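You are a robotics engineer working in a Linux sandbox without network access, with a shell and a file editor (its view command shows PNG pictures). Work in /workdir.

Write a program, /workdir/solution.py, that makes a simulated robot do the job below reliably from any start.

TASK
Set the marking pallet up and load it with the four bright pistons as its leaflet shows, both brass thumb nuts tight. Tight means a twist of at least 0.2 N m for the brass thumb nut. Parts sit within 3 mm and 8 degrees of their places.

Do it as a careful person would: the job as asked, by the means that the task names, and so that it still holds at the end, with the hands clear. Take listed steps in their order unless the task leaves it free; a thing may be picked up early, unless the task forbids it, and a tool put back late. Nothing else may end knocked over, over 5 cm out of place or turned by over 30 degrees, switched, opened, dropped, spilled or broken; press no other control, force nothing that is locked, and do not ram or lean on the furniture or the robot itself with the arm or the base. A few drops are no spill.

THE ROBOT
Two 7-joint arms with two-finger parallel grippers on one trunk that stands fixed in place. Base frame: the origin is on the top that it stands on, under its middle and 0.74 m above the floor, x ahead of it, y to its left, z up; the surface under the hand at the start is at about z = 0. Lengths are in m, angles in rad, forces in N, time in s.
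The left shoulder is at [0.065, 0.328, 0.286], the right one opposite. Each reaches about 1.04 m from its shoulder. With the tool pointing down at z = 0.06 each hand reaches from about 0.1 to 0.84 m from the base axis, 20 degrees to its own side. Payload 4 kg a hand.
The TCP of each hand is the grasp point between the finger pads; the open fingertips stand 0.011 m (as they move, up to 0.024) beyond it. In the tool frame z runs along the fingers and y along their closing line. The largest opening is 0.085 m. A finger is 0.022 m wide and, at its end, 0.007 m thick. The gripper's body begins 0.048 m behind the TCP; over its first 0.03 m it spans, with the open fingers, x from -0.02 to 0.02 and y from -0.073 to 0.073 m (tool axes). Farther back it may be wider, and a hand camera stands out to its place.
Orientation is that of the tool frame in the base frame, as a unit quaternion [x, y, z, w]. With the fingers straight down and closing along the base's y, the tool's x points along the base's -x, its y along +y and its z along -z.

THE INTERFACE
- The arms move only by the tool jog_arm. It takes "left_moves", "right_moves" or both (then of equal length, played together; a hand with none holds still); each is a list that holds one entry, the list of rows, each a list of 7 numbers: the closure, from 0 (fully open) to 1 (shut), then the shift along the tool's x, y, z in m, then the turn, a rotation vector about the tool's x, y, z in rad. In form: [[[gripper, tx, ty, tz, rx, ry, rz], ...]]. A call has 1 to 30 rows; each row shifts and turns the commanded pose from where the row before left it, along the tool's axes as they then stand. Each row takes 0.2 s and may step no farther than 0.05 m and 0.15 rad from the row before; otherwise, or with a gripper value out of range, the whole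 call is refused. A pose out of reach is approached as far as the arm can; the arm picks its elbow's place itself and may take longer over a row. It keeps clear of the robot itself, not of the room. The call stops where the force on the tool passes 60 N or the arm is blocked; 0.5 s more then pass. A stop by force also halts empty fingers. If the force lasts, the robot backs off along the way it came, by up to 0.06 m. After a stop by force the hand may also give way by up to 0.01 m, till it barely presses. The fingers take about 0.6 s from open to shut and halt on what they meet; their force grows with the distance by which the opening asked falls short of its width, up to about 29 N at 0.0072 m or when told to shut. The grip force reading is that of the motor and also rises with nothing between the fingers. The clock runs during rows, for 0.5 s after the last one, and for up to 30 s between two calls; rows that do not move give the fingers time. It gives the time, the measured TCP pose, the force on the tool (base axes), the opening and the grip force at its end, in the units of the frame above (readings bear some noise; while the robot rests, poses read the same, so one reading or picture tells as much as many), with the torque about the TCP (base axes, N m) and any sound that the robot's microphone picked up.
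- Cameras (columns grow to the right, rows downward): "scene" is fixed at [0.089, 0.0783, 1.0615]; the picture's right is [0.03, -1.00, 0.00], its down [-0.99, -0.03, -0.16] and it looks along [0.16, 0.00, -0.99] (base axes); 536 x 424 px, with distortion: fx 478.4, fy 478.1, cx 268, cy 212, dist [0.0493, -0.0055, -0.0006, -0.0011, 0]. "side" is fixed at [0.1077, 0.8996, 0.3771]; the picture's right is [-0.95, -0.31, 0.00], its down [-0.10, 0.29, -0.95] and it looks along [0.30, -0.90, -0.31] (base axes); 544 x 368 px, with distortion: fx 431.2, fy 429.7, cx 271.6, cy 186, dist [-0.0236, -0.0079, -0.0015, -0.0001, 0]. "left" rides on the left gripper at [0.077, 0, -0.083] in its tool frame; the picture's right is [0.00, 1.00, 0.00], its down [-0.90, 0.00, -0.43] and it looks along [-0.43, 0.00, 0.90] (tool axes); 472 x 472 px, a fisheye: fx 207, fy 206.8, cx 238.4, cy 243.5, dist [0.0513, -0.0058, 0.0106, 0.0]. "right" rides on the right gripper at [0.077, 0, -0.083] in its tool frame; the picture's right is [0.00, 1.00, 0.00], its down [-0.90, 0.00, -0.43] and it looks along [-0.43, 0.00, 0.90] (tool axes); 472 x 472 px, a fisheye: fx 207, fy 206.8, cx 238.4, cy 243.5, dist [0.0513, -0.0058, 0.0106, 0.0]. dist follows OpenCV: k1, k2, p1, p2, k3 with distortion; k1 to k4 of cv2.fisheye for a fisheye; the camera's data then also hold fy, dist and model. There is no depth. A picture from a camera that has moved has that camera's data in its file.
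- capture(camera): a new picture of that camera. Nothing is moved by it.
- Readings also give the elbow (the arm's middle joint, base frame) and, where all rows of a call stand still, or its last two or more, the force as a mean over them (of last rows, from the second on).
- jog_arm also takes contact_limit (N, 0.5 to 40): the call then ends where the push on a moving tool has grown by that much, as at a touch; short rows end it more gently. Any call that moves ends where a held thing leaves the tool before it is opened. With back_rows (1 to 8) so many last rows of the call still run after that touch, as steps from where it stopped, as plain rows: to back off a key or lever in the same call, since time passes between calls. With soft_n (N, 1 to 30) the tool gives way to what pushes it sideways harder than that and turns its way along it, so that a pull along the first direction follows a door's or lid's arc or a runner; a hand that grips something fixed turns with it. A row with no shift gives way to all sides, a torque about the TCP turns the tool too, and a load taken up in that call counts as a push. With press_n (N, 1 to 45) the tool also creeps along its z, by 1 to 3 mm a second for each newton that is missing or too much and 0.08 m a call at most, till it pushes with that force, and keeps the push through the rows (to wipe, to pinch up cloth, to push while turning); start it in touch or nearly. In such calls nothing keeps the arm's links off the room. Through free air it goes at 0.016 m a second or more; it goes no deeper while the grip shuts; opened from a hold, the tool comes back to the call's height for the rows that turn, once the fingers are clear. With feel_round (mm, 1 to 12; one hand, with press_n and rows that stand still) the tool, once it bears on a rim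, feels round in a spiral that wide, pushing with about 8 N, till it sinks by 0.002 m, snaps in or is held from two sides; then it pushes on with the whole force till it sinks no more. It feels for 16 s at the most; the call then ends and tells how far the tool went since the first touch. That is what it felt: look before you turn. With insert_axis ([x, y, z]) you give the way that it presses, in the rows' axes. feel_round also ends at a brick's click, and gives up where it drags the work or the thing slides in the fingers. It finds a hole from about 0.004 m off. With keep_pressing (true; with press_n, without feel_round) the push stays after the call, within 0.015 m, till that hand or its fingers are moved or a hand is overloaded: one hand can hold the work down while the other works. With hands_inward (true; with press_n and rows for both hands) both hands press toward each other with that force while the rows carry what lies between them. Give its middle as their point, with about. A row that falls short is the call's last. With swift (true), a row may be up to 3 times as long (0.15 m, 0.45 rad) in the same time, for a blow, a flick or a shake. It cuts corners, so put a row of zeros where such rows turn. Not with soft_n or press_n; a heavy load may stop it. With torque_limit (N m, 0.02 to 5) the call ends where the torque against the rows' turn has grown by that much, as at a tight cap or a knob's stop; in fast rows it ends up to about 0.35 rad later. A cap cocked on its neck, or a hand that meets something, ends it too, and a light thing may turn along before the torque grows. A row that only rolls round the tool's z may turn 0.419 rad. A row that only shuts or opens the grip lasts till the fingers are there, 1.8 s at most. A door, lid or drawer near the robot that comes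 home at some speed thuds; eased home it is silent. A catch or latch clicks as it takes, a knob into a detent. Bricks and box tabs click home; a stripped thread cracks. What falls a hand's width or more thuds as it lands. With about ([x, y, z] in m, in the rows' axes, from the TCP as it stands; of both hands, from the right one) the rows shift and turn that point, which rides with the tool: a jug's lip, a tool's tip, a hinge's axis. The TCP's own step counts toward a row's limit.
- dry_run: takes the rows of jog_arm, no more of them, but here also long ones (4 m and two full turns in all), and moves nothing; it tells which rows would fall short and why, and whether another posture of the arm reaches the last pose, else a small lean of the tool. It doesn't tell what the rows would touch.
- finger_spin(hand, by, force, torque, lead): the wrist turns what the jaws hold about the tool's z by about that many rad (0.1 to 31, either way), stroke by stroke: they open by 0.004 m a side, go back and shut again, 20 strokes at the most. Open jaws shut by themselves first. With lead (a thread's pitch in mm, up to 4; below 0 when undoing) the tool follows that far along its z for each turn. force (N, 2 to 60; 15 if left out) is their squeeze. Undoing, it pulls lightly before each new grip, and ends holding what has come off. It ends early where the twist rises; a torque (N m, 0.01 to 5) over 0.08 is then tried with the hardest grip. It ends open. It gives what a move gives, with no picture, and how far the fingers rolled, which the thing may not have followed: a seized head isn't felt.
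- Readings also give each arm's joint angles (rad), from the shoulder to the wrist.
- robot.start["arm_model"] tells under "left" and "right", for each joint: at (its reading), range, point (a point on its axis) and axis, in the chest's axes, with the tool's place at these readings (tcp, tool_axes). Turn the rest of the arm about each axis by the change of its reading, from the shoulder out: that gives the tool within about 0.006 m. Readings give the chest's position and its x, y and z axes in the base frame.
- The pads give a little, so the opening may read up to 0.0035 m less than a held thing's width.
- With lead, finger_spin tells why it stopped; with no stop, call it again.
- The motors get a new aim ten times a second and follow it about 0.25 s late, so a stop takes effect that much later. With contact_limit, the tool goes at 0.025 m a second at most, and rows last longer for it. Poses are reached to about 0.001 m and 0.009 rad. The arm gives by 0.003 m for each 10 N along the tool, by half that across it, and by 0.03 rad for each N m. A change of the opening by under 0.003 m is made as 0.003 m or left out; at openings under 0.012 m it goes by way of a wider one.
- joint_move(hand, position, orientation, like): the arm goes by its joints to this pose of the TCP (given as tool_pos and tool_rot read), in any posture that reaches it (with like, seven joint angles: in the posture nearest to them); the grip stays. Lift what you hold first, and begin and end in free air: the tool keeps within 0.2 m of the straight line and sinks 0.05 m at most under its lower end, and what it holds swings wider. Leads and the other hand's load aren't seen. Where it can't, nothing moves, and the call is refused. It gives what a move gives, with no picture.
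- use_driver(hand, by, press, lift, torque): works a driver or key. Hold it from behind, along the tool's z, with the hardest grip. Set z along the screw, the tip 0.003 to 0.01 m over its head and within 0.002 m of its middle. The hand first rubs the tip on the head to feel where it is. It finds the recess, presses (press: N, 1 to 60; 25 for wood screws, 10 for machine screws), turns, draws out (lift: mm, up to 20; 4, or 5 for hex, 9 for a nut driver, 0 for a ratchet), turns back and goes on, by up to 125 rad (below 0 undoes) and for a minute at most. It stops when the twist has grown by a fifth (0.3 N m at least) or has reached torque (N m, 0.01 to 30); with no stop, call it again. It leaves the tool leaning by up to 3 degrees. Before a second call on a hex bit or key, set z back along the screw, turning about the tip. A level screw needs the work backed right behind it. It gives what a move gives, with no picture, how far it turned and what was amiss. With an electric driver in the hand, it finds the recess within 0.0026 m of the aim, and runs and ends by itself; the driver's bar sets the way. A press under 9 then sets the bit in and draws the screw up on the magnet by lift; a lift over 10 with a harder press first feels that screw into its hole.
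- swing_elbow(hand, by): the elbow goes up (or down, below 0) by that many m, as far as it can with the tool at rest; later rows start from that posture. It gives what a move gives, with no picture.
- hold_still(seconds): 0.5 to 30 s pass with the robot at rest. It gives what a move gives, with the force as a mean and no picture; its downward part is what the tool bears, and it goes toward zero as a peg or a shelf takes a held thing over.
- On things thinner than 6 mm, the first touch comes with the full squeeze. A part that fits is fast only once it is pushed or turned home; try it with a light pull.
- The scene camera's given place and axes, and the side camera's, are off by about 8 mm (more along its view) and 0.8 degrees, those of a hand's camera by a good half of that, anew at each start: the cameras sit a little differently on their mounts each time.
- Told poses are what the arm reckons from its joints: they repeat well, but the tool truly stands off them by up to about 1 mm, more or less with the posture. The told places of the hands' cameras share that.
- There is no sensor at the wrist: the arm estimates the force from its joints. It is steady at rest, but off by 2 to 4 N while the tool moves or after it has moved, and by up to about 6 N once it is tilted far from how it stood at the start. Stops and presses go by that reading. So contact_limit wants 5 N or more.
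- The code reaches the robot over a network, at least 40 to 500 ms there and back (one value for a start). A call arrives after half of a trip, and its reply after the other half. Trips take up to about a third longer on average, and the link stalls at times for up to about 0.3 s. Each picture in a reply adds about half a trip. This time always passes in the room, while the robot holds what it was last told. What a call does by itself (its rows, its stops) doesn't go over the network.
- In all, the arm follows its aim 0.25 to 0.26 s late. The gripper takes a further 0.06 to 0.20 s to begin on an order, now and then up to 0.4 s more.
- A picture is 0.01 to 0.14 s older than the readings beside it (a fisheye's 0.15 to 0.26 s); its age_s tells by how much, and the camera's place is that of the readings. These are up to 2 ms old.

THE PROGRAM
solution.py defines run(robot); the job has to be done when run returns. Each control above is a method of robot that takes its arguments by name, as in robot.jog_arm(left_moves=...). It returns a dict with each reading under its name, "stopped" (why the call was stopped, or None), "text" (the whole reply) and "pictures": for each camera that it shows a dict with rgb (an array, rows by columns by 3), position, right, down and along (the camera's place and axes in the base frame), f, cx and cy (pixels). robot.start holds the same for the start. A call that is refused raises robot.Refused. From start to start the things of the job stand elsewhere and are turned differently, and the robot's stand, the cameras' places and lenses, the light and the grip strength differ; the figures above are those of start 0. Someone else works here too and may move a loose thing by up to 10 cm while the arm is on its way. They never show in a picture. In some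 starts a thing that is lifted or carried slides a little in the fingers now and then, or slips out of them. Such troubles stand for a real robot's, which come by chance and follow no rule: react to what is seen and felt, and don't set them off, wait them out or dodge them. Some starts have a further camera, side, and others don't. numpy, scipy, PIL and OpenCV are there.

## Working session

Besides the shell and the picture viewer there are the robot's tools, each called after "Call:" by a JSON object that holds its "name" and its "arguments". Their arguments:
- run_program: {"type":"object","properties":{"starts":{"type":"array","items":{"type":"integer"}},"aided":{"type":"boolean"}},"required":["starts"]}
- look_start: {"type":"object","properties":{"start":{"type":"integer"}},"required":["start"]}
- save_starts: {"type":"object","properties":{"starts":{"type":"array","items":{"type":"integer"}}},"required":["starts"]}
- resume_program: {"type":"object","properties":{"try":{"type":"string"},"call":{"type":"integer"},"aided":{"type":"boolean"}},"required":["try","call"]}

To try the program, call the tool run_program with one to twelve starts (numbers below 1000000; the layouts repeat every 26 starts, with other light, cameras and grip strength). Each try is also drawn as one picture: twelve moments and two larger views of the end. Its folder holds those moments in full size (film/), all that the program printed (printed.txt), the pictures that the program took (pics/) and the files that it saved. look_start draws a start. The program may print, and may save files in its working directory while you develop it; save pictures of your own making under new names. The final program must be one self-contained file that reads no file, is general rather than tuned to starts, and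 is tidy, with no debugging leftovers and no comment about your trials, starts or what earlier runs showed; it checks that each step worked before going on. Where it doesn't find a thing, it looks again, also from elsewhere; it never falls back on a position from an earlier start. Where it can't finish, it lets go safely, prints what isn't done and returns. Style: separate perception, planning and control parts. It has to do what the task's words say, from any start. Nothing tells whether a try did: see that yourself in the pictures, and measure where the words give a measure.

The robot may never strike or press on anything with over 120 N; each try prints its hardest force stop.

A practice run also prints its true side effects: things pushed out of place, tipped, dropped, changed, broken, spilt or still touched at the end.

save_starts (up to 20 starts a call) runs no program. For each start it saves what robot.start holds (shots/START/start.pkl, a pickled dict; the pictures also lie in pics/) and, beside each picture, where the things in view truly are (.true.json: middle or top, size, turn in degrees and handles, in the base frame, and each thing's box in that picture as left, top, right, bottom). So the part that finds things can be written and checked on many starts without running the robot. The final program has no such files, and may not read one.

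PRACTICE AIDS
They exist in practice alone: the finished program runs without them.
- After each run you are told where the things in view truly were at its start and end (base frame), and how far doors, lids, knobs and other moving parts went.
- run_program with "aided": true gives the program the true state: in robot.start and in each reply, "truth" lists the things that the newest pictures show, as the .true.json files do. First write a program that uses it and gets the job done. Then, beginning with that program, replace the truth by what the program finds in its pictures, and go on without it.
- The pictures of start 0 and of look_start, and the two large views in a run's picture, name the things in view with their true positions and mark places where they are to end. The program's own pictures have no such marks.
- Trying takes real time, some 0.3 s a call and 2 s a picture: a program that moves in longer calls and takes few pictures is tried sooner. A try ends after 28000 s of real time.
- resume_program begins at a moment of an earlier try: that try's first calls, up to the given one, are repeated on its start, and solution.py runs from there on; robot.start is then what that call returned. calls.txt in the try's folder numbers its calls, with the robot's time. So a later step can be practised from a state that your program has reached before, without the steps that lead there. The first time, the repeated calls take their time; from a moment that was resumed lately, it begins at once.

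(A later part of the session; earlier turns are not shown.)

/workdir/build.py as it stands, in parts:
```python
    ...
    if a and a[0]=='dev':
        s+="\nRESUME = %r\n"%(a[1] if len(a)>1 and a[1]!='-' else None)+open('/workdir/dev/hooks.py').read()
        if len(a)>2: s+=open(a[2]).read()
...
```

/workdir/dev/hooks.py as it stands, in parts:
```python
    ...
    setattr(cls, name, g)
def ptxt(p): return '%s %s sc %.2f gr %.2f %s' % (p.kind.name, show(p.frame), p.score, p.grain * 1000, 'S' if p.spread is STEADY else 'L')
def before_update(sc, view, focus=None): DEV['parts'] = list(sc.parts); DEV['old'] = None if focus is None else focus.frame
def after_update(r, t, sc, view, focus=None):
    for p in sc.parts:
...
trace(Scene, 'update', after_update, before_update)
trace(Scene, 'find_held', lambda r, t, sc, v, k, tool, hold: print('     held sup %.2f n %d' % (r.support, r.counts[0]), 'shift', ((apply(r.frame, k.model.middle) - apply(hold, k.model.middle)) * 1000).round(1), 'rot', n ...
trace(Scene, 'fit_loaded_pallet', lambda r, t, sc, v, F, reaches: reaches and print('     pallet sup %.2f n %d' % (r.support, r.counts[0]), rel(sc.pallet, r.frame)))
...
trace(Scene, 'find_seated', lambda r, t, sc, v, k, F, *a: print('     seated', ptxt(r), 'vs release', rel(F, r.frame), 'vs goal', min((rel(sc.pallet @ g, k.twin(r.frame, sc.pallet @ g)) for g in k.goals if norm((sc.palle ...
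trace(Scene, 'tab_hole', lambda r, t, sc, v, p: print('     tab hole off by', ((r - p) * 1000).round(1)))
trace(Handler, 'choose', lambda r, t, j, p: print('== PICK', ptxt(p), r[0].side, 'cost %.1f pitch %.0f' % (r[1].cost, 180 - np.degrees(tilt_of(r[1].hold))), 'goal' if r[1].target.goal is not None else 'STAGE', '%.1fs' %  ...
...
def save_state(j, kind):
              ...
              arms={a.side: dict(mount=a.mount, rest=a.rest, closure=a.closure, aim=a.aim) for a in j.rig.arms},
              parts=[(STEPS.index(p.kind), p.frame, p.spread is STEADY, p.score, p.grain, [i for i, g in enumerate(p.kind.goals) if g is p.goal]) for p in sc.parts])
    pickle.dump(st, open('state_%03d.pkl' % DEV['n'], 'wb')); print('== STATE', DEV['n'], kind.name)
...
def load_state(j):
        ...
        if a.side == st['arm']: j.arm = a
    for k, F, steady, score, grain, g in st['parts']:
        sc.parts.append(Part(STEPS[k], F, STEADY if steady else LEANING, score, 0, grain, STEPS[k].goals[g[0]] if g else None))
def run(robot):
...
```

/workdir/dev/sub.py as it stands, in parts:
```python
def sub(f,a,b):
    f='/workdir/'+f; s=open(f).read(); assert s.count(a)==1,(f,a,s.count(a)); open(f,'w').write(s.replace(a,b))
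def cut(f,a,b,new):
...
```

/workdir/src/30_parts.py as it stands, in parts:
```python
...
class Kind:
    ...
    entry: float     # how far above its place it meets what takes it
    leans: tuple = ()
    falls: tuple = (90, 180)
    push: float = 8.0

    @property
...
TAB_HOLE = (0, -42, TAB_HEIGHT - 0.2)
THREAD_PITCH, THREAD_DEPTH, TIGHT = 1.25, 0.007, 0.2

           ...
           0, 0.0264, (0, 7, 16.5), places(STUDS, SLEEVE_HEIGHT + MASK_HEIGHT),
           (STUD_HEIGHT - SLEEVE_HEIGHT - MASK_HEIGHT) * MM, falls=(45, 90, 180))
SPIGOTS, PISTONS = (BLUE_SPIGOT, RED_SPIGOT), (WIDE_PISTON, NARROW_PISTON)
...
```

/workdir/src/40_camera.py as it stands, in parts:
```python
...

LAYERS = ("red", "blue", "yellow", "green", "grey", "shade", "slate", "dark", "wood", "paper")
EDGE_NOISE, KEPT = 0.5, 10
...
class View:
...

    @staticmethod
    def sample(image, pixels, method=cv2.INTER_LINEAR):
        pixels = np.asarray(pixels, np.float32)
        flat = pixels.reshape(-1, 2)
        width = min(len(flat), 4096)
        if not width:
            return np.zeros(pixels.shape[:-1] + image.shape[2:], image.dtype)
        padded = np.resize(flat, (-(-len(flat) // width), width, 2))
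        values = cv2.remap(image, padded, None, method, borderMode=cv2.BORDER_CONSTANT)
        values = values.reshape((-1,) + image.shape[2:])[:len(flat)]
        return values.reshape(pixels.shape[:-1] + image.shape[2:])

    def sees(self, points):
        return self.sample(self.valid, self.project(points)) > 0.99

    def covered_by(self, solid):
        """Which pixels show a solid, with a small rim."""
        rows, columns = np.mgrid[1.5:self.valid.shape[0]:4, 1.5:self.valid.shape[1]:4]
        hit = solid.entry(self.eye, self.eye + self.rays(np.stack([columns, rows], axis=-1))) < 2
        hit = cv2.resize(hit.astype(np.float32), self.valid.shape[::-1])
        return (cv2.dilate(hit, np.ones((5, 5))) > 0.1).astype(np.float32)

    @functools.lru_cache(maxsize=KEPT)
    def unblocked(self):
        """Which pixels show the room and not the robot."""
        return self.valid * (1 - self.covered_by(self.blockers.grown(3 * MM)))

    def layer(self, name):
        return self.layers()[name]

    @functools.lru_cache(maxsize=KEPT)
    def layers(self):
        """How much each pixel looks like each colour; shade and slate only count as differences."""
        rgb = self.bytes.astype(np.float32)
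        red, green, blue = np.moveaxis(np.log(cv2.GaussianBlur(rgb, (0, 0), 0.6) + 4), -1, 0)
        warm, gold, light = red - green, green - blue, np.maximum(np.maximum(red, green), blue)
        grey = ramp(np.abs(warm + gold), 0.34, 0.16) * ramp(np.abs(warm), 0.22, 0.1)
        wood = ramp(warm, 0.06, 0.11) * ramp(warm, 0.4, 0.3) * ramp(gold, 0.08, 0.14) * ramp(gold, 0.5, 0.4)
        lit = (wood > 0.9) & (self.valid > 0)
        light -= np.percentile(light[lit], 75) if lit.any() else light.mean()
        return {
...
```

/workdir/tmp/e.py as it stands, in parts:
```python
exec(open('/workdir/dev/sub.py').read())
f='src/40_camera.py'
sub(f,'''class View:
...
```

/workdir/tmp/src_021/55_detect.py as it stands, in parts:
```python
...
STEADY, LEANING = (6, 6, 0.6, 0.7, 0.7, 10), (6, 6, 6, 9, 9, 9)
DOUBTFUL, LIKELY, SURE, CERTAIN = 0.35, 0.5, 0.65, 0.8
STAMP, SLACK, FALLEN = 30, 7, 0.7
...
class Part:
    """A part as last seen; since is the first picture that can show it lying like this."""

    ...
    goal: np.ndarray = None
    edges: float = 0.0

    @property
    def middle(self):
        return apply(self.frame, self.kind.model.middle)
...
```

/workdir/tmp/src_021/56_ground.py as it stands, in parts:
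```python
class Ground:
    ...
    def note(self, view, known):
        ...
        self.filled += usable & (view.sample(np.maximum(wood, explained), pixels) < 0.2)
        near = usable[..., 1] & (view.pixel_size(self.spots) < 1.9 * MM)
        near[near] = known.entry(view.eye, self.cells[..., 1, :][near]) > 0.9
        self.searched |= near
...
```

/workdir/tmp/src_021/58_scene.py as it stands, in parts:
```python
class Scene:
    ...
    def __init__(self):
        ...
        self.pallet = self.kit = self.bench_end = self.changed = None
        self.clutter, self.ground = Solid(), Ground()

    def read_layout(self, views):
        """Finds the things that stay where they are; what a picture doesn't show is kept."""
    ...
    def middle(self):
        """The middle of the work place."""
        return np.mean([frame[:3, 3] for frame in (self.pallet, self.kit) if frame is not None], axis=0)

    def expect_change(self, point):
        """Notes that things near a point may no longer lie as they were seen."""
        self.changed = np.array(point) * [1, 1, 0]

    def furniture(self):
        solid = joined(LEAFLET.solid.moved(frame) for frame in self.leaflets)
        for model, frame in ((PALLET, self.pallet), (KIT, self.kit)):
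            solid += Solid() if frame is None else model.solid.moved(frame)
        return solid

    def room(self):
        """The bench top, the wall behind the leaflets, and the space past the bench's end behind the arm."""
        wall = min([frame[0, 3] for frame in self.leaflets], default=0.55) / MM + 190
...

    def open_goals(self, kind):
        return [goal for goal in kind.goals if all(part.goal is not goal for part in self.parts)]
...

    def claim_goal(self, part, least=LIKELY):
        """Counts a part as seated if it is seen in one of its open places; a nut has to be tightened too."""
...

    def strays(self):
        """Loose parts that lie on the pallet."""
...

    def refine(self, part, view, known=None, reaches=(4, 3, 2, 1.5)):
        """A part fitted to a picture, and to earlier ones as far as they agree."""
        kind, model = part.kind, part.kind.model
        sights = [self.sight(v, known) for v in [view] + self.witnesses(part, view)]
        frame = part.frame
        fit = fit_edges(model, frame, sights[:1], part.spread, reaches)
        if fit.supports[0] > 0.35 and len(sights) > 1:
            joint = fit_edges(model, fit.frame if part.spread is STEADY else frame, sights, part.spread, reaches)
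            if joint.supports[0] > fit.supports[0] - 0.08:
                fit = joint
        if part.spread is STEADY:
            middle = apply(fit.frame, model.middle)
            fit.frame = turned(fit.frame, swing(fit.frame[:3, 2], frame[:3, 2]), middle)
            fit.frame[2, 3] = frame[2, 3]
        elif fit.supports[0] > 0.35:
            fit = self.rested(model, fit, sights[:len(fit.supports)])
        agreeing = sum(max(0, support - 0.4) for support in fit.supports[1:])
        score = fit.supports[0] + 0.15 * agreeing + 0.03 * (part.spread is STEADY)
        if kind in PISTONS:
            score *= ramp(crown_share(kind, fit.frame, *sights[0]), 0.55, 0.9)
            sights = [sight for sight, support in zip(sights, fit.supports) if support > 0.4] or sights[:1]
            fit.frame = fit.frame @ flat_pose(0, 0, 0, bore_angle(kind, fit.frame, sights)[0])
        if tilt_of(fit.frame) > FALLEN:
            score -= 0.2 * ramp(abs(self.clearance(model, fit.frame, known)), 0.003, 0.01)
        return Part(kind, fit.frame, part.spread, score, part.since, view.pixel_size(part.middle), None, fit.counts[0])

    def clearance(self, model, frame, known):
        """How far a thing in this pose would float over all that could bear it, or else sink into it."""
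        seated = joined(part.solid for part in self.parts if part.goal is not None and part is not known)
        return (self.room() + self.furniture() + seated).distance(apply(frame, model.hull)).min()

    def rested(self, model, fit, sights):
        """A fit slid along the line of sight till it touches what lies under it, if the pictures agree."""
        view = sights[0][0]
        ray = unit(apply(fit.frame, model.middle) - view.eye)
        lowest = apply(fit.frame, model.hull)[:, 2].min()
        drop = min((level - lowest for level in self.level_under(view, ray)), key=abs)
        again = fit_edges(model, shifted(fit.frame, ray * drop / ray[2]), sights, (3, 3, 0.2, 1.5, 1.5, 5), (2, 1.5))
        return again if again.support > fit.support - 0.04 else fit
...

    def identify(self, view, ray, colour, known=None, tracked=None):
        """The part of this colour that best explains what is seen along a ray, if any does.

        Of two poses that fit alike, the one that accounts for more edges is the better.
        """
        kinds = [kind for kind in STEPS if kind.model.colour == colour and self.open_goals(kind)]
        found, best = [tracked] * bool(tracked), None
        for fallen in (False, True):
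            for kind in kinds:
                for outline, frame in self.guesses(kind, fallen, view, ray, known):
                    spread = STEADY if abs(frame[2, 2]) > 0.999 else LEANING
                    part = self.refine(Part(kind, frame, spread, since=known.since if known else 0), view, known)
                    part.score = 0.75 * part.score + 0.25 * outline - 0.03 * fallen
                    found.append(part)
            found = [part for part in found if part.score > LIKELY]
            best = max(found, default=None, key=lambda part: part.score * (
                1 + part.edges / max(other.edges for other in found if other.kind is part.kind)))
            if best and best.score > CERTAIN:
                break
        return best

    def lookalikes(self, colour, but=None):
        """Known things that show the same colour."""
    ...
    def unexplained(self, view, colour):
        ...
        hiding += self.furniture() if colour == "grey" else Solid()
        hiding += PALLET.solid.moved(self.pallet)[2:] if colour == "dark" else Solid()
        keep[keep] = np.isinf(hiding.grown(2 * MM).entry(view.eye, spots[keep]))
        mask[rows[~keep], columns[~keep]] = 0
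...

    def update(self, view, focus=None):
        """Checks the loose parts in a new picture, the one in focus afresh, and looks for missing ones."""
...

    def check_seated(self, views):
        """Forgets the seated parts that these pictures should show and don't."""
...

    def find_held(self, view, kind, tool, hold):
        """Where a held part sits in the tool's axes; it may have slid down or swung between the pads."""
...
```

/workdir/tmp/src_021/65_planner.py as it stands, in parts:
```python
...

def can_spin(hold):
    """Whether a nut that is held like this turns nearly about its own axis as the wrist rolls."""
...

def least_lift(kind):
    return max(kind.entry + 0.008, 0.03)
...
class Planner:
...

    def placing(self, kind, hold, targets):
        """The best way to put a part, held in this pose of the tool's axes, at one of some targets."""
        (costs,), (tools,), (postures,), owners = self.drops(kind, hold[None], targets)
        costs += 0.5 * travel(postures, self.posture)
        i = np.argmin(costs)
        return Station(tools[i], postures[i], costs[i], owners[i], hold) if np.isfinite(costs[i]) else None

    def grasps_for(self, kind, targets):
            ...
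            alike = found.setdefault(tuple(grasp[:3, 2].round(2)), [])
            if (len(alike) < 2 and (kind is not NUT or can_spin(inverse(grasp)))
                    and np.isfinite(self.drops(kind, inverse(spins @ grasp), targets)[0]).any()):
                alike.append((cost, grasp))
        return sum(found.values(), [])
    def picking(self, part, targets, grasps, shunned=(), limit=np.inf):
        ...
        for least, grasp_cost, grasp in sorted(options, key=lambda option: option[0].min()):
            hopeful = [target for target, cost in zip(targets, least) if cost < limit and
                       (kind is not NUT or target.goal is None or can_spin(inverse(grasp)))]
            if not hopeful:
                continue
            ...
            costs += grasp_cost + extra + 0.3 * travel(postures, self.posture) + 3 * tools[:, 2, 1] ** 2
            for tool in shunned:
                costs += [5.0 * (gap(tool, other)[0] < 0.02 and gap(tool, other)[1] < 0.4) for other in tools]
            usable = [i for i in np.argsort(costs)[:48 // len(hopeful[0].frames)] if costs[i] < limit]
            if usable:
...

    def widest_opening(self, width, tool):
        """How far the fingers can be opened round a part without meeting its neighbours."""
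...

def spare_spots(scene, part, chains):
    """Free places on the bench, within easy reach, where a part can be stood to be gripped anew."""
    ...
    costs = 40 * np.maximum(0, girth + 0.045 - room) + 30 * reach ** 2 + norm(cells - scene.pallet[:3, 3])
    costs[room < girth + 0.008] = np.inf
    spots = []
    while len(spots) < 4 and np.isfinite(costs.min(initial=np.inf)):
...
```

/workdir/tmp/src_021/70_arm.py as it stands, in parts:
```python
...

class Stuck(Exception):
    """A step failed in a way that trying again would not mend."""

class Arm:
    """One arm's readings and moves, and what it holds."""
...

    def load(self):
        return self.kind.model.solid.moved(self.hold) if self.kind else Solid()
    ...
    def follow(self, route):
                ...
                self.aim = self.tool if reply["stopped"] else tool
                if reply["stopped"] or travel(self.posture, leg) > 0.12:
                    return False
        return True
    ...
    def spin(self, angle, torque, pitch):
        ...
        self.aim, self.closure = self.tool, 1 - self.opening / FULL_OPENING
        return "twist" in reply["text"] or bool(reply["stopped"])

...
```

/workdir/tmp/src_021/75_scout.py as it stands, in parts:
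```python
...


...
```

```bash
cd /workdir && cat > /tmp/ed2.py <<'E'
exec(open('/workdir/dev/sub.py').read())
D='src/55_detect.py'
sub(D,'''DOUBTFUL, LIKELY, SURE, CERTAIN = 0.35, 0.5, 0.65, 0.8''','''DOUBTFUL, LIKELY, FAIR, SURE, CERTAIN = 0.35, 0.5, 0.56, 0.65, 0.8''')
sub(D,'''    edges: float = 0.0

''','''    edges: float = 0.0
    bore: float = 0.0

''')
sub(D,'''    """A part as last seen; since is the first picture that can show it lying like this."""''','''    """A part as last seen.

    since is the first picture that can show it lying like this, grain the size of a pixel on it,
    edges how many of them were in sight, and bore how plainly a piston's pin bore was seen.
    """''')
s=open('/workdir/'+D).read()
s+='''

def label_contrast(frame, view):
    """How much lighter the key's visible face is at its top, where the lettering is, than at its foot."""
    side = math.copysign(3, (view.eye - frame[:3, 3]) @ frame[:3, 1])
    halves = [np.stack(np.meshgrid(np.arange(-8, 9), side, np.arange(low, low + 13)), axis=-1) for low in (4, 23)]
    foot, top = (view.sample(view.layer("shade"), view.project(apply(frame, h * MM))).mean() for h in halves)
    return foot - top
'''
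open('/workdir/'+D,'w').write(s)
G='src/56_ground.py'
sub(G,'''        near = usable[..., 1] & (view.pixel_size(self.spots) < 1.9 * MM)
''','''        inner = cv2.erode(view.unblocked(), np.ones((41, 41)), borderValue=0)
        near = usable[..., 1] & (view.pixel_size(self.spots) < 1.9 * MM) & (view.sample(inner, pixels[..., 1, :]) > 0.99)
''')
S='src/58_scene.py'
sub(S,'''        self.clutter, self.ground = Solid(), Ground()
''','''        self.clutter, self.ground = Solid(), Ground()
        self.leads, self.upset, self.epoch = [], {PIN}, 0
''')
sub(S,'''    def expect_change(self, point):
        """Notes that things near a point may no longer lie as they were seen."""
        self.changed = np.array(point) * [1, 1, 0]
''','''    def expect_change(self, point, kind):
        """Notes that things near a point may no longer lie as they were seen, and that a kind may have fallen."""
        self.changed, self.epoch = np.array(point) * [1, 1, 0], max(0, len(self.views) - 1)
        self.upset.add(kind)
''')
cut(S,'''    def claim_goal(''','''    def strays(''','''    def goal_under(self, part, rise=0.0):
        """The open place at which a part sits, or at most so much above it."""
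        for goal in self.open_goals(part.kind):
            seat = self.pallet @ goal
            seat[2, 3] = np.clip(part.frame[2, 3], seat[2, 3], seat[2, 3] + rise)
            distance, angle = part.kind.mismatch(part.frame, seat)
            if distance < 0.0025 and angle < 0.12:
                return goal
        return None

    def claim_goal(self, part, least=LIKELY):
        """Counts a part as seated if it is seen in one of its open places.

        A pin has to pass through its spigot's tab as well; a nut counts only once it is tightened.
        """
        if part.score > least and part.kind is not NUT and (goal := self.goal_under(part)) is not None:
            if part.kind is not PIN or norm(self.tab_offset(goal)) < 0.005:
                part.goal = goal

''')
cut(S,'''    def refine(''','''    def clearance(''','''    def refine(self, part, view, known=None, reaches=(4, 3, 2, 1.5)):
        """A part fitted to a picture, and to earlier ones as far as they agree."""
        kind, model = part.kind, part.kind.model
        sights = [self.sight(v, known) for v in [view] + self.witnesses(part, view)]
        frame = part.frame
        fit = fit_edges(model, frame, sights[:1], part.spread, reaches)
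        if fit.supports[0] > 0.35 and len(sights) > 1:
            joint = fit_edges(model, fit.frame if part.spread is STEADY else frame, sights, part.spread, reaches)
            if joint.supports[0] > fit.supports[0] - 0.08:
                fit = joint
        if part.spread is STEADY:
            middle = apply(fit.frame, model.middle)
            fit.frame = turned(fit.frame, swing(fit.frame[:3, :3] @ frame[2, :3], Z), middle)
            fit.frame[2, 3] = frame[2, 3]
        elif fit.supports[0] > 0.35:
            fit = self.rested(model, fit, sights[:len(fit.supports)])
        agreeing = sum(max(0, support - 0.4) for support in fit.supports[1:])
        score = fit.supports[0] + 0.15 * agreeing + 0.03 * (part.spread is STEADY)
        if kind in PISTONS:
            score *= ramp(crown_share(kind, fit.frame, *sights[0]), 0.55, 0.9)
        if tilt_of(fit.frame) > FALLEN:
            score -= 0.2 * ramp(abs(self.clearance(model, fit.frame, known)), 0.003, 0.01)
        return Part(kind, fit.frame, part.spread, score, part.since, view.pixel_size(part.middle), None, fit.counts[0])

    def orient(self, part, view, known=None):
        """Settles what a part's outline leaves open: where a piston's bore points, which end of the key is its top."""
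        model, point = part.kind.model, part.middle
        if part.kind is KEY and part.fallen and label_contrast(part.frame, view) < 0:
            part.frame = turned(part.frame, turn(part.frame[:3, 1], np.pi), point)
        if part.kind in PISTONS:
            views = [v for v in self.views[part.since:] if v.sees(point) and v.blockers.entry(v.eye, point) > 1]
            views.sort(key=lambda v: -norm(np.cross(unit(v.eye - point), part.frame[:3, 2])) / v.pixel_size(point))
            sights = [self.sight(v, known) for v in views[:8]]
            sights = [s for s in sights if fit_edges(model, part.frame, [s], STEADY, ()).support > 0.4]
            angle, part.bore = bore_angle(part.kind, part.frame, sights)
            part.frame = part.frame @ flat_pose(0, 0, 0, angle * (part.bore > 0))

''')
cut(S,'''    def identify(''','''    def lookalikes(''','''    def identify(self, view, ray, colour, known=None, tracked=None):
        """The part of this colour that best explains what is seen along a ray, if any does.

        Of two poses that fit alike, the one that accounts for more edges is the better. A kind that
        nothing has upset is taken to be fallen only if it fits much better so.
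        """
        kinds = [kind for kind in STEPS if kind.model.colour == colour and self.open_goals(kind)]
        found, since = [tracked] * bool(tracked), known.since if known else self.epoch
        for fallen, kind in itertools.product((False, True), kinds):
            if fallen and kind not in self.upset and any(part.score > CERTAIN for part in found):
                continue
            for i, (outline, frame) in enumerate(self.guesses(kind, fallen, view, ray, known)):
                rests = np.abs(frame[2, :3]).max() > 0.999 or kind.is_round
                for spread in [STEADY] * int(rests) + [LEANING] * int(not rests or fallen and i < 2):
                    part = self.refine(Part(kind, frame, spread, since=since), view, known)
                    part.score = 0.75 * part.score + 0.25 * outline - fallen * (0.03 if kind in self.upset else 0.1)
                    found.append(part)
        found = [part for part in found if part.score > LIKELY]
        return max(found, default=None, key=lambda part: part.score * (
            1 + part.edges / max(other.edges for other in found if other.kind is part.kind)))

''')
sub(S,'''        hiding += PALLET.solid.moved(self.pallet)[2:] if colour == "dark" else Solid()
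''','''        if colour == "dark":
            hiding += self.furniture()[self.furniture().half[:, 1] < 0.02]
''')
cut(S,'''    def update(''','''    def check_seated(''','''    def update(self, view, focus=None, enough=np.inf):
        """Checks the loose parts in a new picture and looks for missing ones.

        The part in focus is identified afresh, unless it fits well enough where it was.
        """
        self.views.append(view)
        for part in [p for p in self.parts if p.goal is None]:
            if part is focus:
                self.recheck(part, view, enough, False)
            elif view.pixel_size(part.middle) < max(MM, 0.8 * part.grain) and self.in_sight(view, part):
                self.recheck(part, view, CERTAIN if part.spread is STEADY else np.inf, part.score > SURE)
        self.find_missing(view)
        fixed = self.furniture() + self.stands()
        self.ground.note(view, fixed + joined(part.solid for part in self.parts if part.trusted))
        self.clutter = self.ground.clutter(self.bench_end, fixed + self.solids())

    def find_missing(self, view):
        """Adds the missing parts that a picture shows; a bright patch that matches none is kept as a lead."""
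        self.leads = [(colour, point) for colour, point in self.leads if self.solids().distance(point) > 0.015]
        for colour in dict.fromkeys(kind.model.colour for kind in STEPS if self.missing(kind)):
            for ray in self.unexplained(view, colour):
                part = self.identify(view, ray, colour)
                if part and (self.solids() + self.stands()).distance(part.middle) > 2 * MM:
                    self.orient(part, view)
                    self.parts.append(part)
                    self.claim_goal(part)
                elif not part and colour in BRIGHT:
                    self.leads.append((colour, view.eye + ray * (0.02 - view.eye[2]) / ray[2]))
        self.parts = [part for part in self.parts if part.trusted or self.missing(part.kind)]

    def recheck(self, part, view, enough, spared):
        """Fits a part anew; one that isn't confirmed is forgotten, or only doubted if it is to be spared."""
        seen = self.refine(part, view, part)
        if seen.score < enough:
            seen = self.identify(view, unit(part.middle - view.eye), part.kind.model.colour, part, seen) or seen
        if seen.score > LIKELY:
            self.orient(seen, view, part)
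            vars(part).update(vars(seen))
            self.claim_goal(part)
        elif spared:
            part.score = SURE
        else:
            self.parts.remove(part)

''')
cut(S,'''    def find_held(''',None,'''    @staticmethod
    def find_held(view, kind, tool, hold):
        """Where a held part sits in the tool's axes; it may have slid down or swung between the pads."""
        sights, fits = [(view, view.blockers)], []
        pivot = apply(hold, np.mean(kind.face[1:]) * MM * Z)
        axes, lean = swing(tool[:3, 2], -Z) @ tool[:3, :3], np.pi - tilt_of(tool)
        for swung in (0, -7, 7, -16, 16, -28, 28):
            guess = tool @ turned(hold, turn(Y, math.radians(swung)), pivot)
            spread = (0.35 + lean, 0.5, 1.5, 0.3, 3 if swung else 0.7, 1.5)
            for slid in (0, 3, 6, 10):
                fit = fit_edges(kind.model, shifted(guess, -slid * MM * Z), sights, spread, (4, 3, 2, 1.5), axes)
                if not fits or fit.support > 0.7 or not swung and fit.support > FAIR:
                    fits.append((fit.support - 0.05 * bool(slid) - 0.08 * bool(swung), fit))
            best = max(fits, key=lambda option: option[0])[1]
            if best.support > (CERTAIN if swung else LIKELY):
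                break
        return Fit(inverse(tool) @ best.frame, best.supports, best.counts)

    def find_seated(self, view, kind, frame, known=None):
        """A part at the pose in which it was put down; a piston hardly stands out against the pallet."""
        fit = fit_edges(kind.model, frame, [self.sight(view, known)], (0.6, 0.6, 0.4, 0.3, 0.3, 3), (3, 2, 1.5))
        score, spread = fit.support + 0.12 * (kind in PISTONS), STEADY if tilt_of(frame) < 0.1 else LEANING
        return Part(kind, fit.frame, spread, score, len(self.views), view.pixel_size(frame[:3, 3]))

    def spigot_at(self, goal):
        """The seated spigot whose tab belongs over one of the pins' places."""
        spigots = [part for part in self.parts if part.kind in SPIGOTS and part.goal is not None]
        return next((part for part in spigots if norm((part.goal - goal)[:2, 3]) < 0.05), None)

    def tab_offset(self, goal):
        """How far the hole in a spigot's tab is from the pallet's hole under a pin's place."""
        spigot = self.spigot_at(goal)
        if spigot is None:
            return np.ones(3)
        return (apply(spigot.frame, np.array(TAB_HOLE) * MM) - apply(self.pallet, goal[:3, 3])) * [1, 1, 0]

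    def follow_tab(self, view, goal):
        """Fits the turn of the spigot at a pin's place, which is free till it is pinned."""
        part = self.spigot_at(goal)
        seat, sights = self.pallet @ part.goal, [self.sight(view, part)]
        guesses = [part.kind.twin(seat, part.frame, True), *(seat @ pose(matrix=turn(Z, np.radians(range(-35, 36, 7)))))]
        fits = [fit_edges(part.kind.model, guess, sights, (0.3, 0.3, 0.2, 0.1, 0.1, 4), (4, 3, 2, 1.5))
                for guess in guesses]
        best = max(fits, key=lambda fit: fit.support + 0.04 * (fit is fits[0]))
        if best.support > LIKELY:
            part.frame = best.frame
''')
sub('src/40_camera.py','''LAYERS = ("red", "blue", "yellow", "green", "grey", "shade", "slate", "dark", "wood", "paper")''','''BRIGHT = ("red", "blue", "yellow", "green")
LAYERS = BRIGHT + ("grey", "shade", "slate", "dark", "wood", "paper")''')
E
python3 /tmp/ed2.py
```

```text
(no output)
```

```bash
cd /workdir && cat > /tmp/ed3.py <<'E'
exec(open('/workdir/dev/sub.py').read())
S='src/58_scene.py'
sub(S,'''        self.changed, self.epoch = np.array(point) * [1, 1, 0], max(0, len(self.views) - 1)
''','''        self.changed, self.epoch, self.leads = np.array(point) * [1, 1, 0], len(self.views), []
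''')
cut(S,'''    def furniture(self):''','''    def room(self):''','''    def boards(self):
        return [(model, frame) for model, frame in ((PALLET, self.pallet), (KIT, self.kit)) if frame is not None]

    def furniture(self):
        things = self.boards() + [(LEAFLET, frame) for frame in self.leaflets]
        return joined(model.solid.moved(frame) for model, frame in things)

''')
sub(S,'''        return np.mean([frame[:3, 3] for frame in (self.pallet, self.kit) if frame is not None], axis=0)''','''        return np.mean([frame[:3, 3] for _, frame in self.boards()], axis=0)''')
sub(S,'''        for model, frame in ((PALLET, self.pallet), (KIT, self.kit)):
            if frame is not None:
                point = view.eye + ray * (frame[2, 3] + 0.02 - view.eye[2]) / ray[2]
                edge = np.min(model.blob.half[0, :2] - np.abs(apply(inverse(frame), point)[:2]))
                levels = [frame[2, 3]] + levels * int(edge < 0.03) if edge > -0.015 else levels
''','''        for model, frame in self.boards():
            point = view.eye + ray * (frame[2, 3] + 0.02 - view.eye[2]) / ray[2]
            edge = np.min(model.blob.half[0, :2] - np.abs(apply(inverse(frame), point)[:2]))
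            levels = [frame[2, 3]] + levels * int(edge < 0.03) if edge > -0.015 else levels
''')
sub(S,'''            hiding += self.furniture()[self.furniture().half[:, 1] < 0.02]
''','''            hiding += joined(solid.moved(frame) for model, frame in self.boards() for _, solid in model.paints[1:])
''')
cut(S,'''    def goal_under(''','''    def strays(''','''    def claim_goal(self, part, least=LIKELY):
        """Counts a part as seated if it is seen in one of its open places; a pin has to pass through a tab too."""
        for goal in self.open_goals(part.kind):
            distance, angle = part.kind.mismatch(part.frame, self.pallet @ goal)
            if (part.score > least and distance < 0.0025 and angle < 0.12
                    and (part.kind is not PIN or norm(self.tab_offset(goal)) < 0.005)):
                part.goal = goal

    def notice_seated(self, part):
        """Counts a part that turns up in its place as seated; a nut counts only once it is felt to be tight."""
        if part.kind is not NUT:
            self.claim_goal(part)

    def stud_under(self, part):
        """The place of the stud on which a nut sits that is still to be tightened, if it does."""
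        for goal in self.open_goals(NUT) if part.kind is NUT and not part.fallen else ():
            offset = (part.frame - self.pallet @ goal)[:3, 3]
            if norm(offset[:2]) < 0.008 and offset[2] > -0.004:
                return goal
        return None

''')
sub(S,'''                    self.parts.append(part)
                    self.claim_goal(part)
''','''                    self.parts.append(part)
                    self.notice_seated(part)
''')
sub(S,'''            vars(part).update(vars(seen))
            self.claim_goal(part)
''','''            vars(part).update(vars(seen))
            self.notice_seated(part)
''')
P='src/30_parts.py'
sub(P,'''    leans: tuple = ()
    falls: tuple = (90, 180)
    push: float = 8.0
''','''    leans: tuple = ()            # the tilts at which it can lie, nearly upright
    falls: tuple = (90, 180)     # and fallen over
    proud: float = 0.0           # how far above its place it comes to rest when it is let down
''')
sub(P,'''falls=(45, 90, 180))''','''falls=(45, 90, 180), proud=0.007)''')
sub(P,'''THREAD_PITCH, THREAD_DEPTH, TIGHT = 1.25, 0.007, 0.2''','''THREAD_PITCH, TIGHT = 1.25, 0.2''')

L='src/65_planner.py'
cut(L,'''def can_spin(hold):''','''def least_lift(''','')
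sub(L,'''            if (len(alike) < 2 and (kind is not NUT or can_spin(inverse(grasp)))
                    and np.isfinite(self.drops(kind, inverse(spins @ grasp), targets)[0]).any()):
''','''            if len(alike) < 2 and np.isfinite(self.drops(kind, inverse(spins @ grasp), targets)[0]).any():
''')
sub(L,'''            hopeful = [target for target, cost in zip(targets, least) if cost < limit and
                       (kind is not NUT or target.goal is None or can_spin(inverse(grasp)))]
''','''            hopeful = [target for target, cost in zip(targets, least) if cost < limit]
''')
sub(L,'''            for tool in shunned:
                costs += [5.0 * (gap(tool, other)[0] < 0.02 and gap(tool, other)[1] < 0.4) for other in tools]
''','''            costs += aversion(tools, shunned)
''')
sub(L,'''def least_lift(''','''def aversion(tools, shunned):
    """The cost of poses that are much like some that did not work."""
    costs = np.zeros(len(tools))
    for tool in shunned:
        alike = np.sum(tools[:, :3, :3] * tool[:3, :3], axis=(1, 2)) > 1 + 2 * math.cos(0.4)
        costs += 5.0 * (alike & (norm(tools[:, :3, 3] - tool[:3, 3]) < 0.02))
    return costs


def least_lift(''')
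sub(L,'''    def placing(self, kind, hold, targets):''','''    def placing(self, kind, hold, targets, shunned=()):''')
sub(L,'''        costs += 0.5 * travel(postures, self.posture)
        i = np.argmin(costs)
''','''        costs += 0.5 * travel(postures, self.posture) + aversion(tools, shunned)
        i = np.argmin(costs)
''')
sub(L,'''    def widest_opening(''','''    def spinning(self, seat):
        """The best pose from which to spin a nut down to its seat: the most upright one."""
        rim, grasp = np.mean(NUT.face[1:]) * MM * Z, min(grasps_of(NUT), key=lambda o: o[0] - tilt_of(o[1]))[1]
        for lean in np.radians([0, 2, 4, 6, 8, 11]):
            leans = turn(Z, YAWS[::3]) @ turn(X, lean) @ turn(Z, -YAWS[::3]) if lean else np.eye(3)[None]
            tools = (seat @ pose(rim) @ pose(matrix=leans[:, None] @ turn(Z, YAWS[::2])) @ pose(-rim) @ grasp).reshape(-1, 4, 4)
            costs, postures = self.stations(NUT.width, tools, shifted(tools, 0.05 * Z))
            costs += 20 * lean + travel(postures, self.posture)
            if np.isfinite(costs.min()):
                i = np.argmin(costs)
                return Station(tools[i], postures[i], costs[i], None, inverse(tools[i]) @ seat)
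        return None

    def widest_opening(''')
sub(L,'''def spare_spots(scene, part, chains):''','''def spare_spots(scene, part, chains, stand):''')
sub(L,'''    costs[room < girth + 0.008] = np.inf
''','''    costs += 8 * np.maximum(0, 0.25 - stand.distance(cells + 0.05 * Z))
    costs[room < girth + 0.008] = np.inf
''')

A='src/70_arm.py'
cut(A,'''class Stuck(''','''class Arm:''','')
sub(A,'''                if reply["stopped"] or travel(self.posture, leg) > 0.12:
''','''                elbows = self.chain.joints(np.array([leg, self.posture]))[1]
                if reply["stopped"] or norm(elbows[0] - elbows[1]) > 0.07:
''')

C='src/75_scout.py'
sub(C,'''            name, arm.kind = arm.kind.name, None
            self.scene.expect_change(arm.tool[:3, 3])
            raise Trouble(f"the {name} slipped out of the fingers")
''','''            kind, arm.kind = arm.kind, None
            self.scene.expect_change(arm.tool[:3, 3], kind)
            raise Trouble(f"the {kind.name} slipped out of the fingers")
''')
cut(C,'''    def look_at(''','''    def calibrate(''','''    def look_at(self, point, distance, focus=None, **wishes):
        view = self.view_from(self.arm, point, distance, **wishes)
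        if view:
            self.scene.update(view, focus if focus and self.scene.in_sight(view, focus) else None)

    def find_bore(self, piston):
        """Looks at a standing piston from the sides till its pin bore has shown plainly."""
        for yaw in self.arm.facing(piston.middle) + np.radians([-45, 45, 0, 90]):
            if piston.bore < PLAIN_BORE and piston in self.scene.parts and not piston.fallen:
                self.look_at(piston.middle, 0.2, piston, yaw=yaw, bearing=np.radians([-20, 45]))

    def pallet_views(self, arm, layout, offset=0.0):
        """Pictures of the pallet from distances, yaws, pitches and bearings; yaw 0 faces away from the arm."""
        centre = self.scene.pallet[:3, 3]
        views = [self.view_from(arm, centre, distance, yaw=arm.facing(centre) + offset + math.radians(yaw),
                                pitch=math.radians(pitch), bearing=np.radians(bearing))
                 for distance, yaw, pitch, bearing in layout]
        return [view for view in views if view]

''')
sub(C,'''                     (0.25, 0, -15, (10, 0)), (0.25, 70, 0, (0, -22)))
''','''                     (0.25, 0, -15, (10, 0)), (0.25, 70, 0, (0, -22)))
PLAIN_BORE = 0.6
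''')
sub(A,'''    def load(self):''','''    def facing(self, point):
        """The yaw that points from this arm's base to a point."""
        return math.atan2(*(point - self.chain.shoulder)[1::-1])

    def load(self):''')
cut(C,'''    def search(''','''    def inspect(''','''    def search(self, kinds, near):
        """Follows hints and looks over the bench, from a point outward, till none of some kinds is missing."""
        scene, spots, checked = self.scene, self.scene.ground.spots, []
        wanted = (scene.obstacles()[1:].distance(spots + 0.03 * Z) > 0) & (self.rig.stand.distance(spots) > 0.01)
        wanted &= (spots[..., 1] < scene.bench_end) & (spots[..., 1] > scene.bench_end - 0.9)
        while missing := [kind for kind in kinds if scene.missing(kind)]:
            hints = [hint for hint in scene.hints(missing, near) if all(norm(hint[0] - p) > 0.04 for p in checked)]
            if hints:
                point, part = hints[0]
                checked.append(point)
                self.look_at(point, 0.17, part)
            elif (spot := scene.ground.next_search(wanted, near)) is not None:
                self.look_at(spot, 0.27)
            else:
                return

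''')
sub(S,'''    def open_goals(self, kind):''','''    def hints(self, kinds, near):
        """Points worth a close look for some kinds, the best first, each with the doubtful part there, if any."""
        colours = {kind.model.colour for kind in kinds}
        hints = [(part.score, part.kind.model.colour, part.middle, part)
                 for part in self.parts if part.kind in kinds and not part.trusted]
        hints += [(LIKELY, colour, point, None) for colour, point in self.leads if colour in colours]
        hints = [(score - 0.3 * norm(point - near), *rest, point, part) for score, *rest, point, part in hints]
        return [(point, part) for worth, colour, point, part in sorted(hints, key=lambda hint: -hint[0])
                if worth > LIKELY or colour in BRIGHT]

    def open_goals(self, kind):''')

H='src/80_handler.py'
sub(H,'''spare_spots(self.scene, part, [arm.chain for arm in self.rig.arms])''','''spare_spots(self.scene, part, [arm.chain for arm in self.rig.arms], self.rig.stand)''')
sub(H,'''            self.scene.expect_change(self.scene.pallet[:3, 3])
''','''            self.scene.expect_change(self.scene.pallet[:3, 3], part.kind)
''')
sub(H,'''    def track(self, arm, part, planned, station):''','''    def track(self, arm, part, planned, station, enough=np.inf):''')
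sub(H,'''self.scene.update(self.rig.look(arm), part)
        if part.goal''','''self.scene.update(self.rig.look(arm), part, enough)
        if part.goal''')
sub(H,'''            self.scene.expect_change(planned.middle)
''','''            self.scene.expect_change(planned.middle, kind)
''')
sub(H,'''        tool = self.track(arm, part, planned, station)
        if gap(tool, arm.aim)''','''        tool = self.track(arm, part, planned, station, FAIR)
        if gap(tool, arm.aim)''')
sub(H,'''            part.since = len(self.scene.views)
            arm.set_opening(''','''            self.scene.expect_change(part.middle, kind)
            part.since = self.scene.epoch
            arm.set_opening(''')
cut(H,'''    def lower(''','''    def bring(''','''    def lower(self, arm, seat, slack):
        """Lets the held part down, feeling for the way in where it catches; tells whether it got near enough."""
        for attempt in range(3):
            if attempt:
                arm.feel_for_hole(10, 0.003)
            arm.rise(seat[2, 3] - 0.002 - arm.aim[2, 3], step=0.003, contact_limit=8)
            self.scout.check_load(arm)
            if arm.tool[2, 3] - seat[2, 3] < slack:
                return True
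        return False

    def swing_tab(self, arm, seat, offset):
        """Dips the held pin into a tab that lies off the pallet's hole, and draws it over that hole."""
        arm.jog(shifted(seat, offset + (PIN.entry + 0.002) * Z))
        if not self.lower(arm, seat, PIN.entry - TAB_HEIGHT * MM / 2):
            return False
        if arm.tool[2, 3] - seat[2, 3] > 0.005:
            arm.jog(shifted(arm.aim, MM * Z - offset), step=0.003)
        return True

    def insert(self, arm, station):
        """Lines the held part up over its target by sight and lets it down; tells whether it got there."""
        kind, goal = arm.kind, station.target.goal
        entry = 0.0 if goal is None else kind.entry
        seat = self.seat_pose(arm, station)
        arm.jog(shifted(seat, (arm.aim[2, 3] - seat[2, 3]) * Z))
        arm.jog(shifted(seat, (entry + 0.007) * Z), step=0.005, pause=1, contact_limit=12)
        view = self.measure_hold(arm)
        seat = self.seat_pose(arm, station)
        if gap(arm.tool, shifted(seat, (entry + 0.007) * Z))[0] > 0.012:
            return False
        if goal is None:
            return self.lower(arm, shifted(seat, -0.004 * Z), np.inf)
        if kind is PIN:
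            self.scene.follow_tab(view, goal)
        if kind is PIN and norm(offset := self.scene.tab_offset(goal)) > 0.8 * MM:
            if not self.swing_tab(arm, seat, offset):
                return False
        else:
            arm.jog(shifted(seat, (entry + 0.002) * Z))
        return self.lower(arm, shifted(seat, kind.proud * Z), 0.0025 if kind in PISTONS else 0.005)

''')
sub(H,'''        for _ in range(3):
            planner = self.scout.planner(arm)
            station = planner.placing(arm.kind, arm.hold, targets) if targets else None
            if station is None or not self.scout.reach(arm, station.entry):
                return None
''','''        shunned = []
        for _ in range(4):
            station = self.scout.planner(arm).placing(arm.kind, arm.hold, targets, shunned) if targets else None
            if station is None:
                break
            if not self.scout.reach(arm, station.entry):
                shunned.append(station.tool)
                continue
''')
cut(H,'''    def let_go(''','''    def put_aside(''','''    def draw_back(self, arm, width):
        """Opens the fingers, lifts them clear and gives a picture of what they held."""
        arm.set_opening(max(arm.opening, width + PLAY))
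        arm.rise(0.05, step=0.012, pause=1)
        return self.rig.look(arm)

    def let_go(self, arm, station):
        """Releases the held part, and looks whether it stays where it was put."""
        scene, kind, goal, frame = self.scene, arm.kind, station.target.goal, arm.tool @ arm.hold
        if goal is not None:
            frame = shifted(kind.twin(scene.pallet @ goal, frame, kind.symmetry == 1), kind.proud * Z)
        arm.kind = None
        view = self.draw_back(arm, kind.width_in(arm.hold))
        part = scene.find_seated(view, kind, frame)
        scene.parts.append(part)
        if kind is PIN and goal is not None:
            scene.follow_tab(view, goal)
        scene.claim_goal(part, DOUBTFUL)
        if part.goal is not None or part.score > SURE and scene.stud_under(part) is not None:
            scene.follow_pallet(view)
        else:
            scene.expect_change(frame[:3, 3], kind)
            scene.update(view, part)
        arm.rise(max(0.0, arm.chain.tool(station.entry)[2, 3] - arm.aim[2, 3]))

    def put(self, targets):
        """Puts the held part at one of some targets, or failing that on the bench."""
        arm = self.scout.arm
        station = self.bring(arm, targets)
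        if station is None:
            self.put_aside(arm)
        else:
            self.let_go(arm, station)

''')
cut(H,'''    def screw_on(''',None,'''    def screw_down(self, arm, tool):
        """Spins a nut down its stud and tightens it; tells whether it is felt to be tight.

        A leaning hand wanders off the nut as it spins, so it is set back on it more often.
        """
        stint = 15.0 if np.pi - tilt_of(tool) < 0.02 else 5.0
        for spun in np.arange(0, 80, stint):
            height = max(NUT.proud - spun / (2 * np.pi) * THREAD_PITCH * MM, MM)
            aim = shifted(tool @ flat_pose(0, 0, 0, yaw_of(inverse(tool) @ arm.aim)), height * Z)
            arm.set_opening(NUT.width + 2 * PLAY)
            if arm.jog(aim, step=0.005, contact_limit=9) and gap(arm.tool, aim)[0] > 0.004:
                return False
            if arm.spin(stint, 1.6 * TIGHT, THREAD_PITCH):
                arm.make_room_to_roll(0.9)
                twists = []
                while len(twists) < 8 and max(twists, default=0) < 1.25 * TIGHT:
                    twists.append(self.felt_twist(arm))
                if max(twists) > TIGHT:
                    return True
        return False

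    def tighten(self, nut):
        """Tightens a nut that sits on its stud; it counts once it is felt to be tight and seen to be down."""
        scene, seat = self.scene, self.scene.pallet @ self.scene.stud_under(nut)
        ways = [(arm, self.scout.planner(arm, nut).spinning(seat)) for arm in self.rig.arms]
        arm, station = min(((arm, station) for arm, station in ways if station), default=(None, None),
                           key=lambda way: way[1].cost + ARM_CHANGE * (way[0] is not self.scout.arm))
        if station is None:
            raise Trouble("found no way to turn the thumb nut")
        self.scout.employ(arm)
        self.scout.go(arm, station.entry)
        tight = self.screw_down(arm, station.tool)
        view = self.draw_back(arm, NUT.width + PLAY)
        seen = scene.find_seated(view, NUT, seat, nut)
        if tight:
            scene.claim_goal(seen)
        if seen.goal is None:
            scene.expect_change(seat[:3, 3], NUT)
            scene.update(view, nut)
            raise Trouble("a thumb nut is not tight yet")
        vars(nut).update(vars(seen))
''')
J='src/90_job.py'
sub(J,'''        self.handler.put(self.handler.take(parts[0]))
''','''        part = parts[0]
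        if kind in PISTONS:
            self.scout.find_bore(part)
        if self.scene.stud_under(part) is not None:
            self.handler.tighten(part)
        elif part in self.scene.loose(kind):
            self.handler.put(self.handler.take(part))
''')
sub(J,'''        if scene.missing(kind):
            scene.ground.searched[:] = False
''','''        if scene.missing(kind):
            scene.ground.searched[:] = False
            if changed is not None:
                scout.look_at(changed, 0.22)
''')
sub(J,'''5 + 2 * len(kind.goals)''','''8 + 2 * len(kind.goals)''')
sub(J,'''except (Trouble, Stuck) as trouble:''','''except Trouble as trouble:''')
sub(A,'''        return "twist" in reply["text"] or bool(reply["stopped"])''','''        return "twist" in reply["text"]''')

K='dev/hooks.py'
sub(K,'''def before_update(sc, view, focus=None):''','''def before_update(sc, view, focus=None, enough=0):''')
sub(K,'''def after_update(r, t, sc, view, focus=None):''','''def after_update(r, t, sc, view, focus=None, enough=0):''')
sub(K,''''S' if p.spread is STEADY else 'L')''',''''S' if p.spread is STEADY else 'L') + (' bore %.1f' % p.bore if p.kind in PISTONS else '')''')
sub(K,'''trace(Scene, 'find_held', lambda r, t, sc, v, k, tool, hold:''','''_held = Scene.find_held
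Scene.find_held = lambda sc, *a: _held(*a)
trace(Scene, 'find_held', lambda r, t, sc, v, k, tool, hold:''')
sub(K,'''trace(Scene, 'tab_hole', lambda r, t, sc, v, p: print('     tab hole off by', ((r - p) * 1000).round(1)))''','''trace(Scene, 'follow_tab', lambda r, t, sc, v, g: print('     tab hole off by', (sc.tab_offset(g) * 1000).round(1)))
trace(Planner, 'spinning', lambda r, t, *a: print('== SPIN', None if r is None else 'lean %.0f cost %.1f' % (180 - np.degrees(tilt_of(r.tool)), r.cost)))''')
sub(K,'''[i for i, g in enumerate(p.kind.goals) if g is p.goal]) for p in sc.parts])''','''[i for i, g in enumerate(p.kind.goals) if g is p.goal], p.bore) for p in sc.parts], upset=[STEPS.index(k) for k in sc.upset])''')
sub(K,'''    for k, F, steady, score, grain, g in st['parts']:
        sc.parts.append(Part(STEPS[k], F, STEADY if steady else LEANING, score, 0, grain, STEPS[k].goals[g[0]] if g else None))''','''    sc.upset |= {STEPS[k] for k in st.get('upset', [])}
    for k, F, steady, score, grain, g, *bore in st['parts']:
        sc.parts.append(Part(STEPS[k], F, STEADY if steady else LEANING, score, 0, grain, STEPS[k].goals[g[0]] if g else None, 0, 0))''')
E
python3 /tmp/ed3.py && python3 build.py dev && python3 -m pyflakes solution.py 2>/dev/null | head
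```

```text
2800 lines
```

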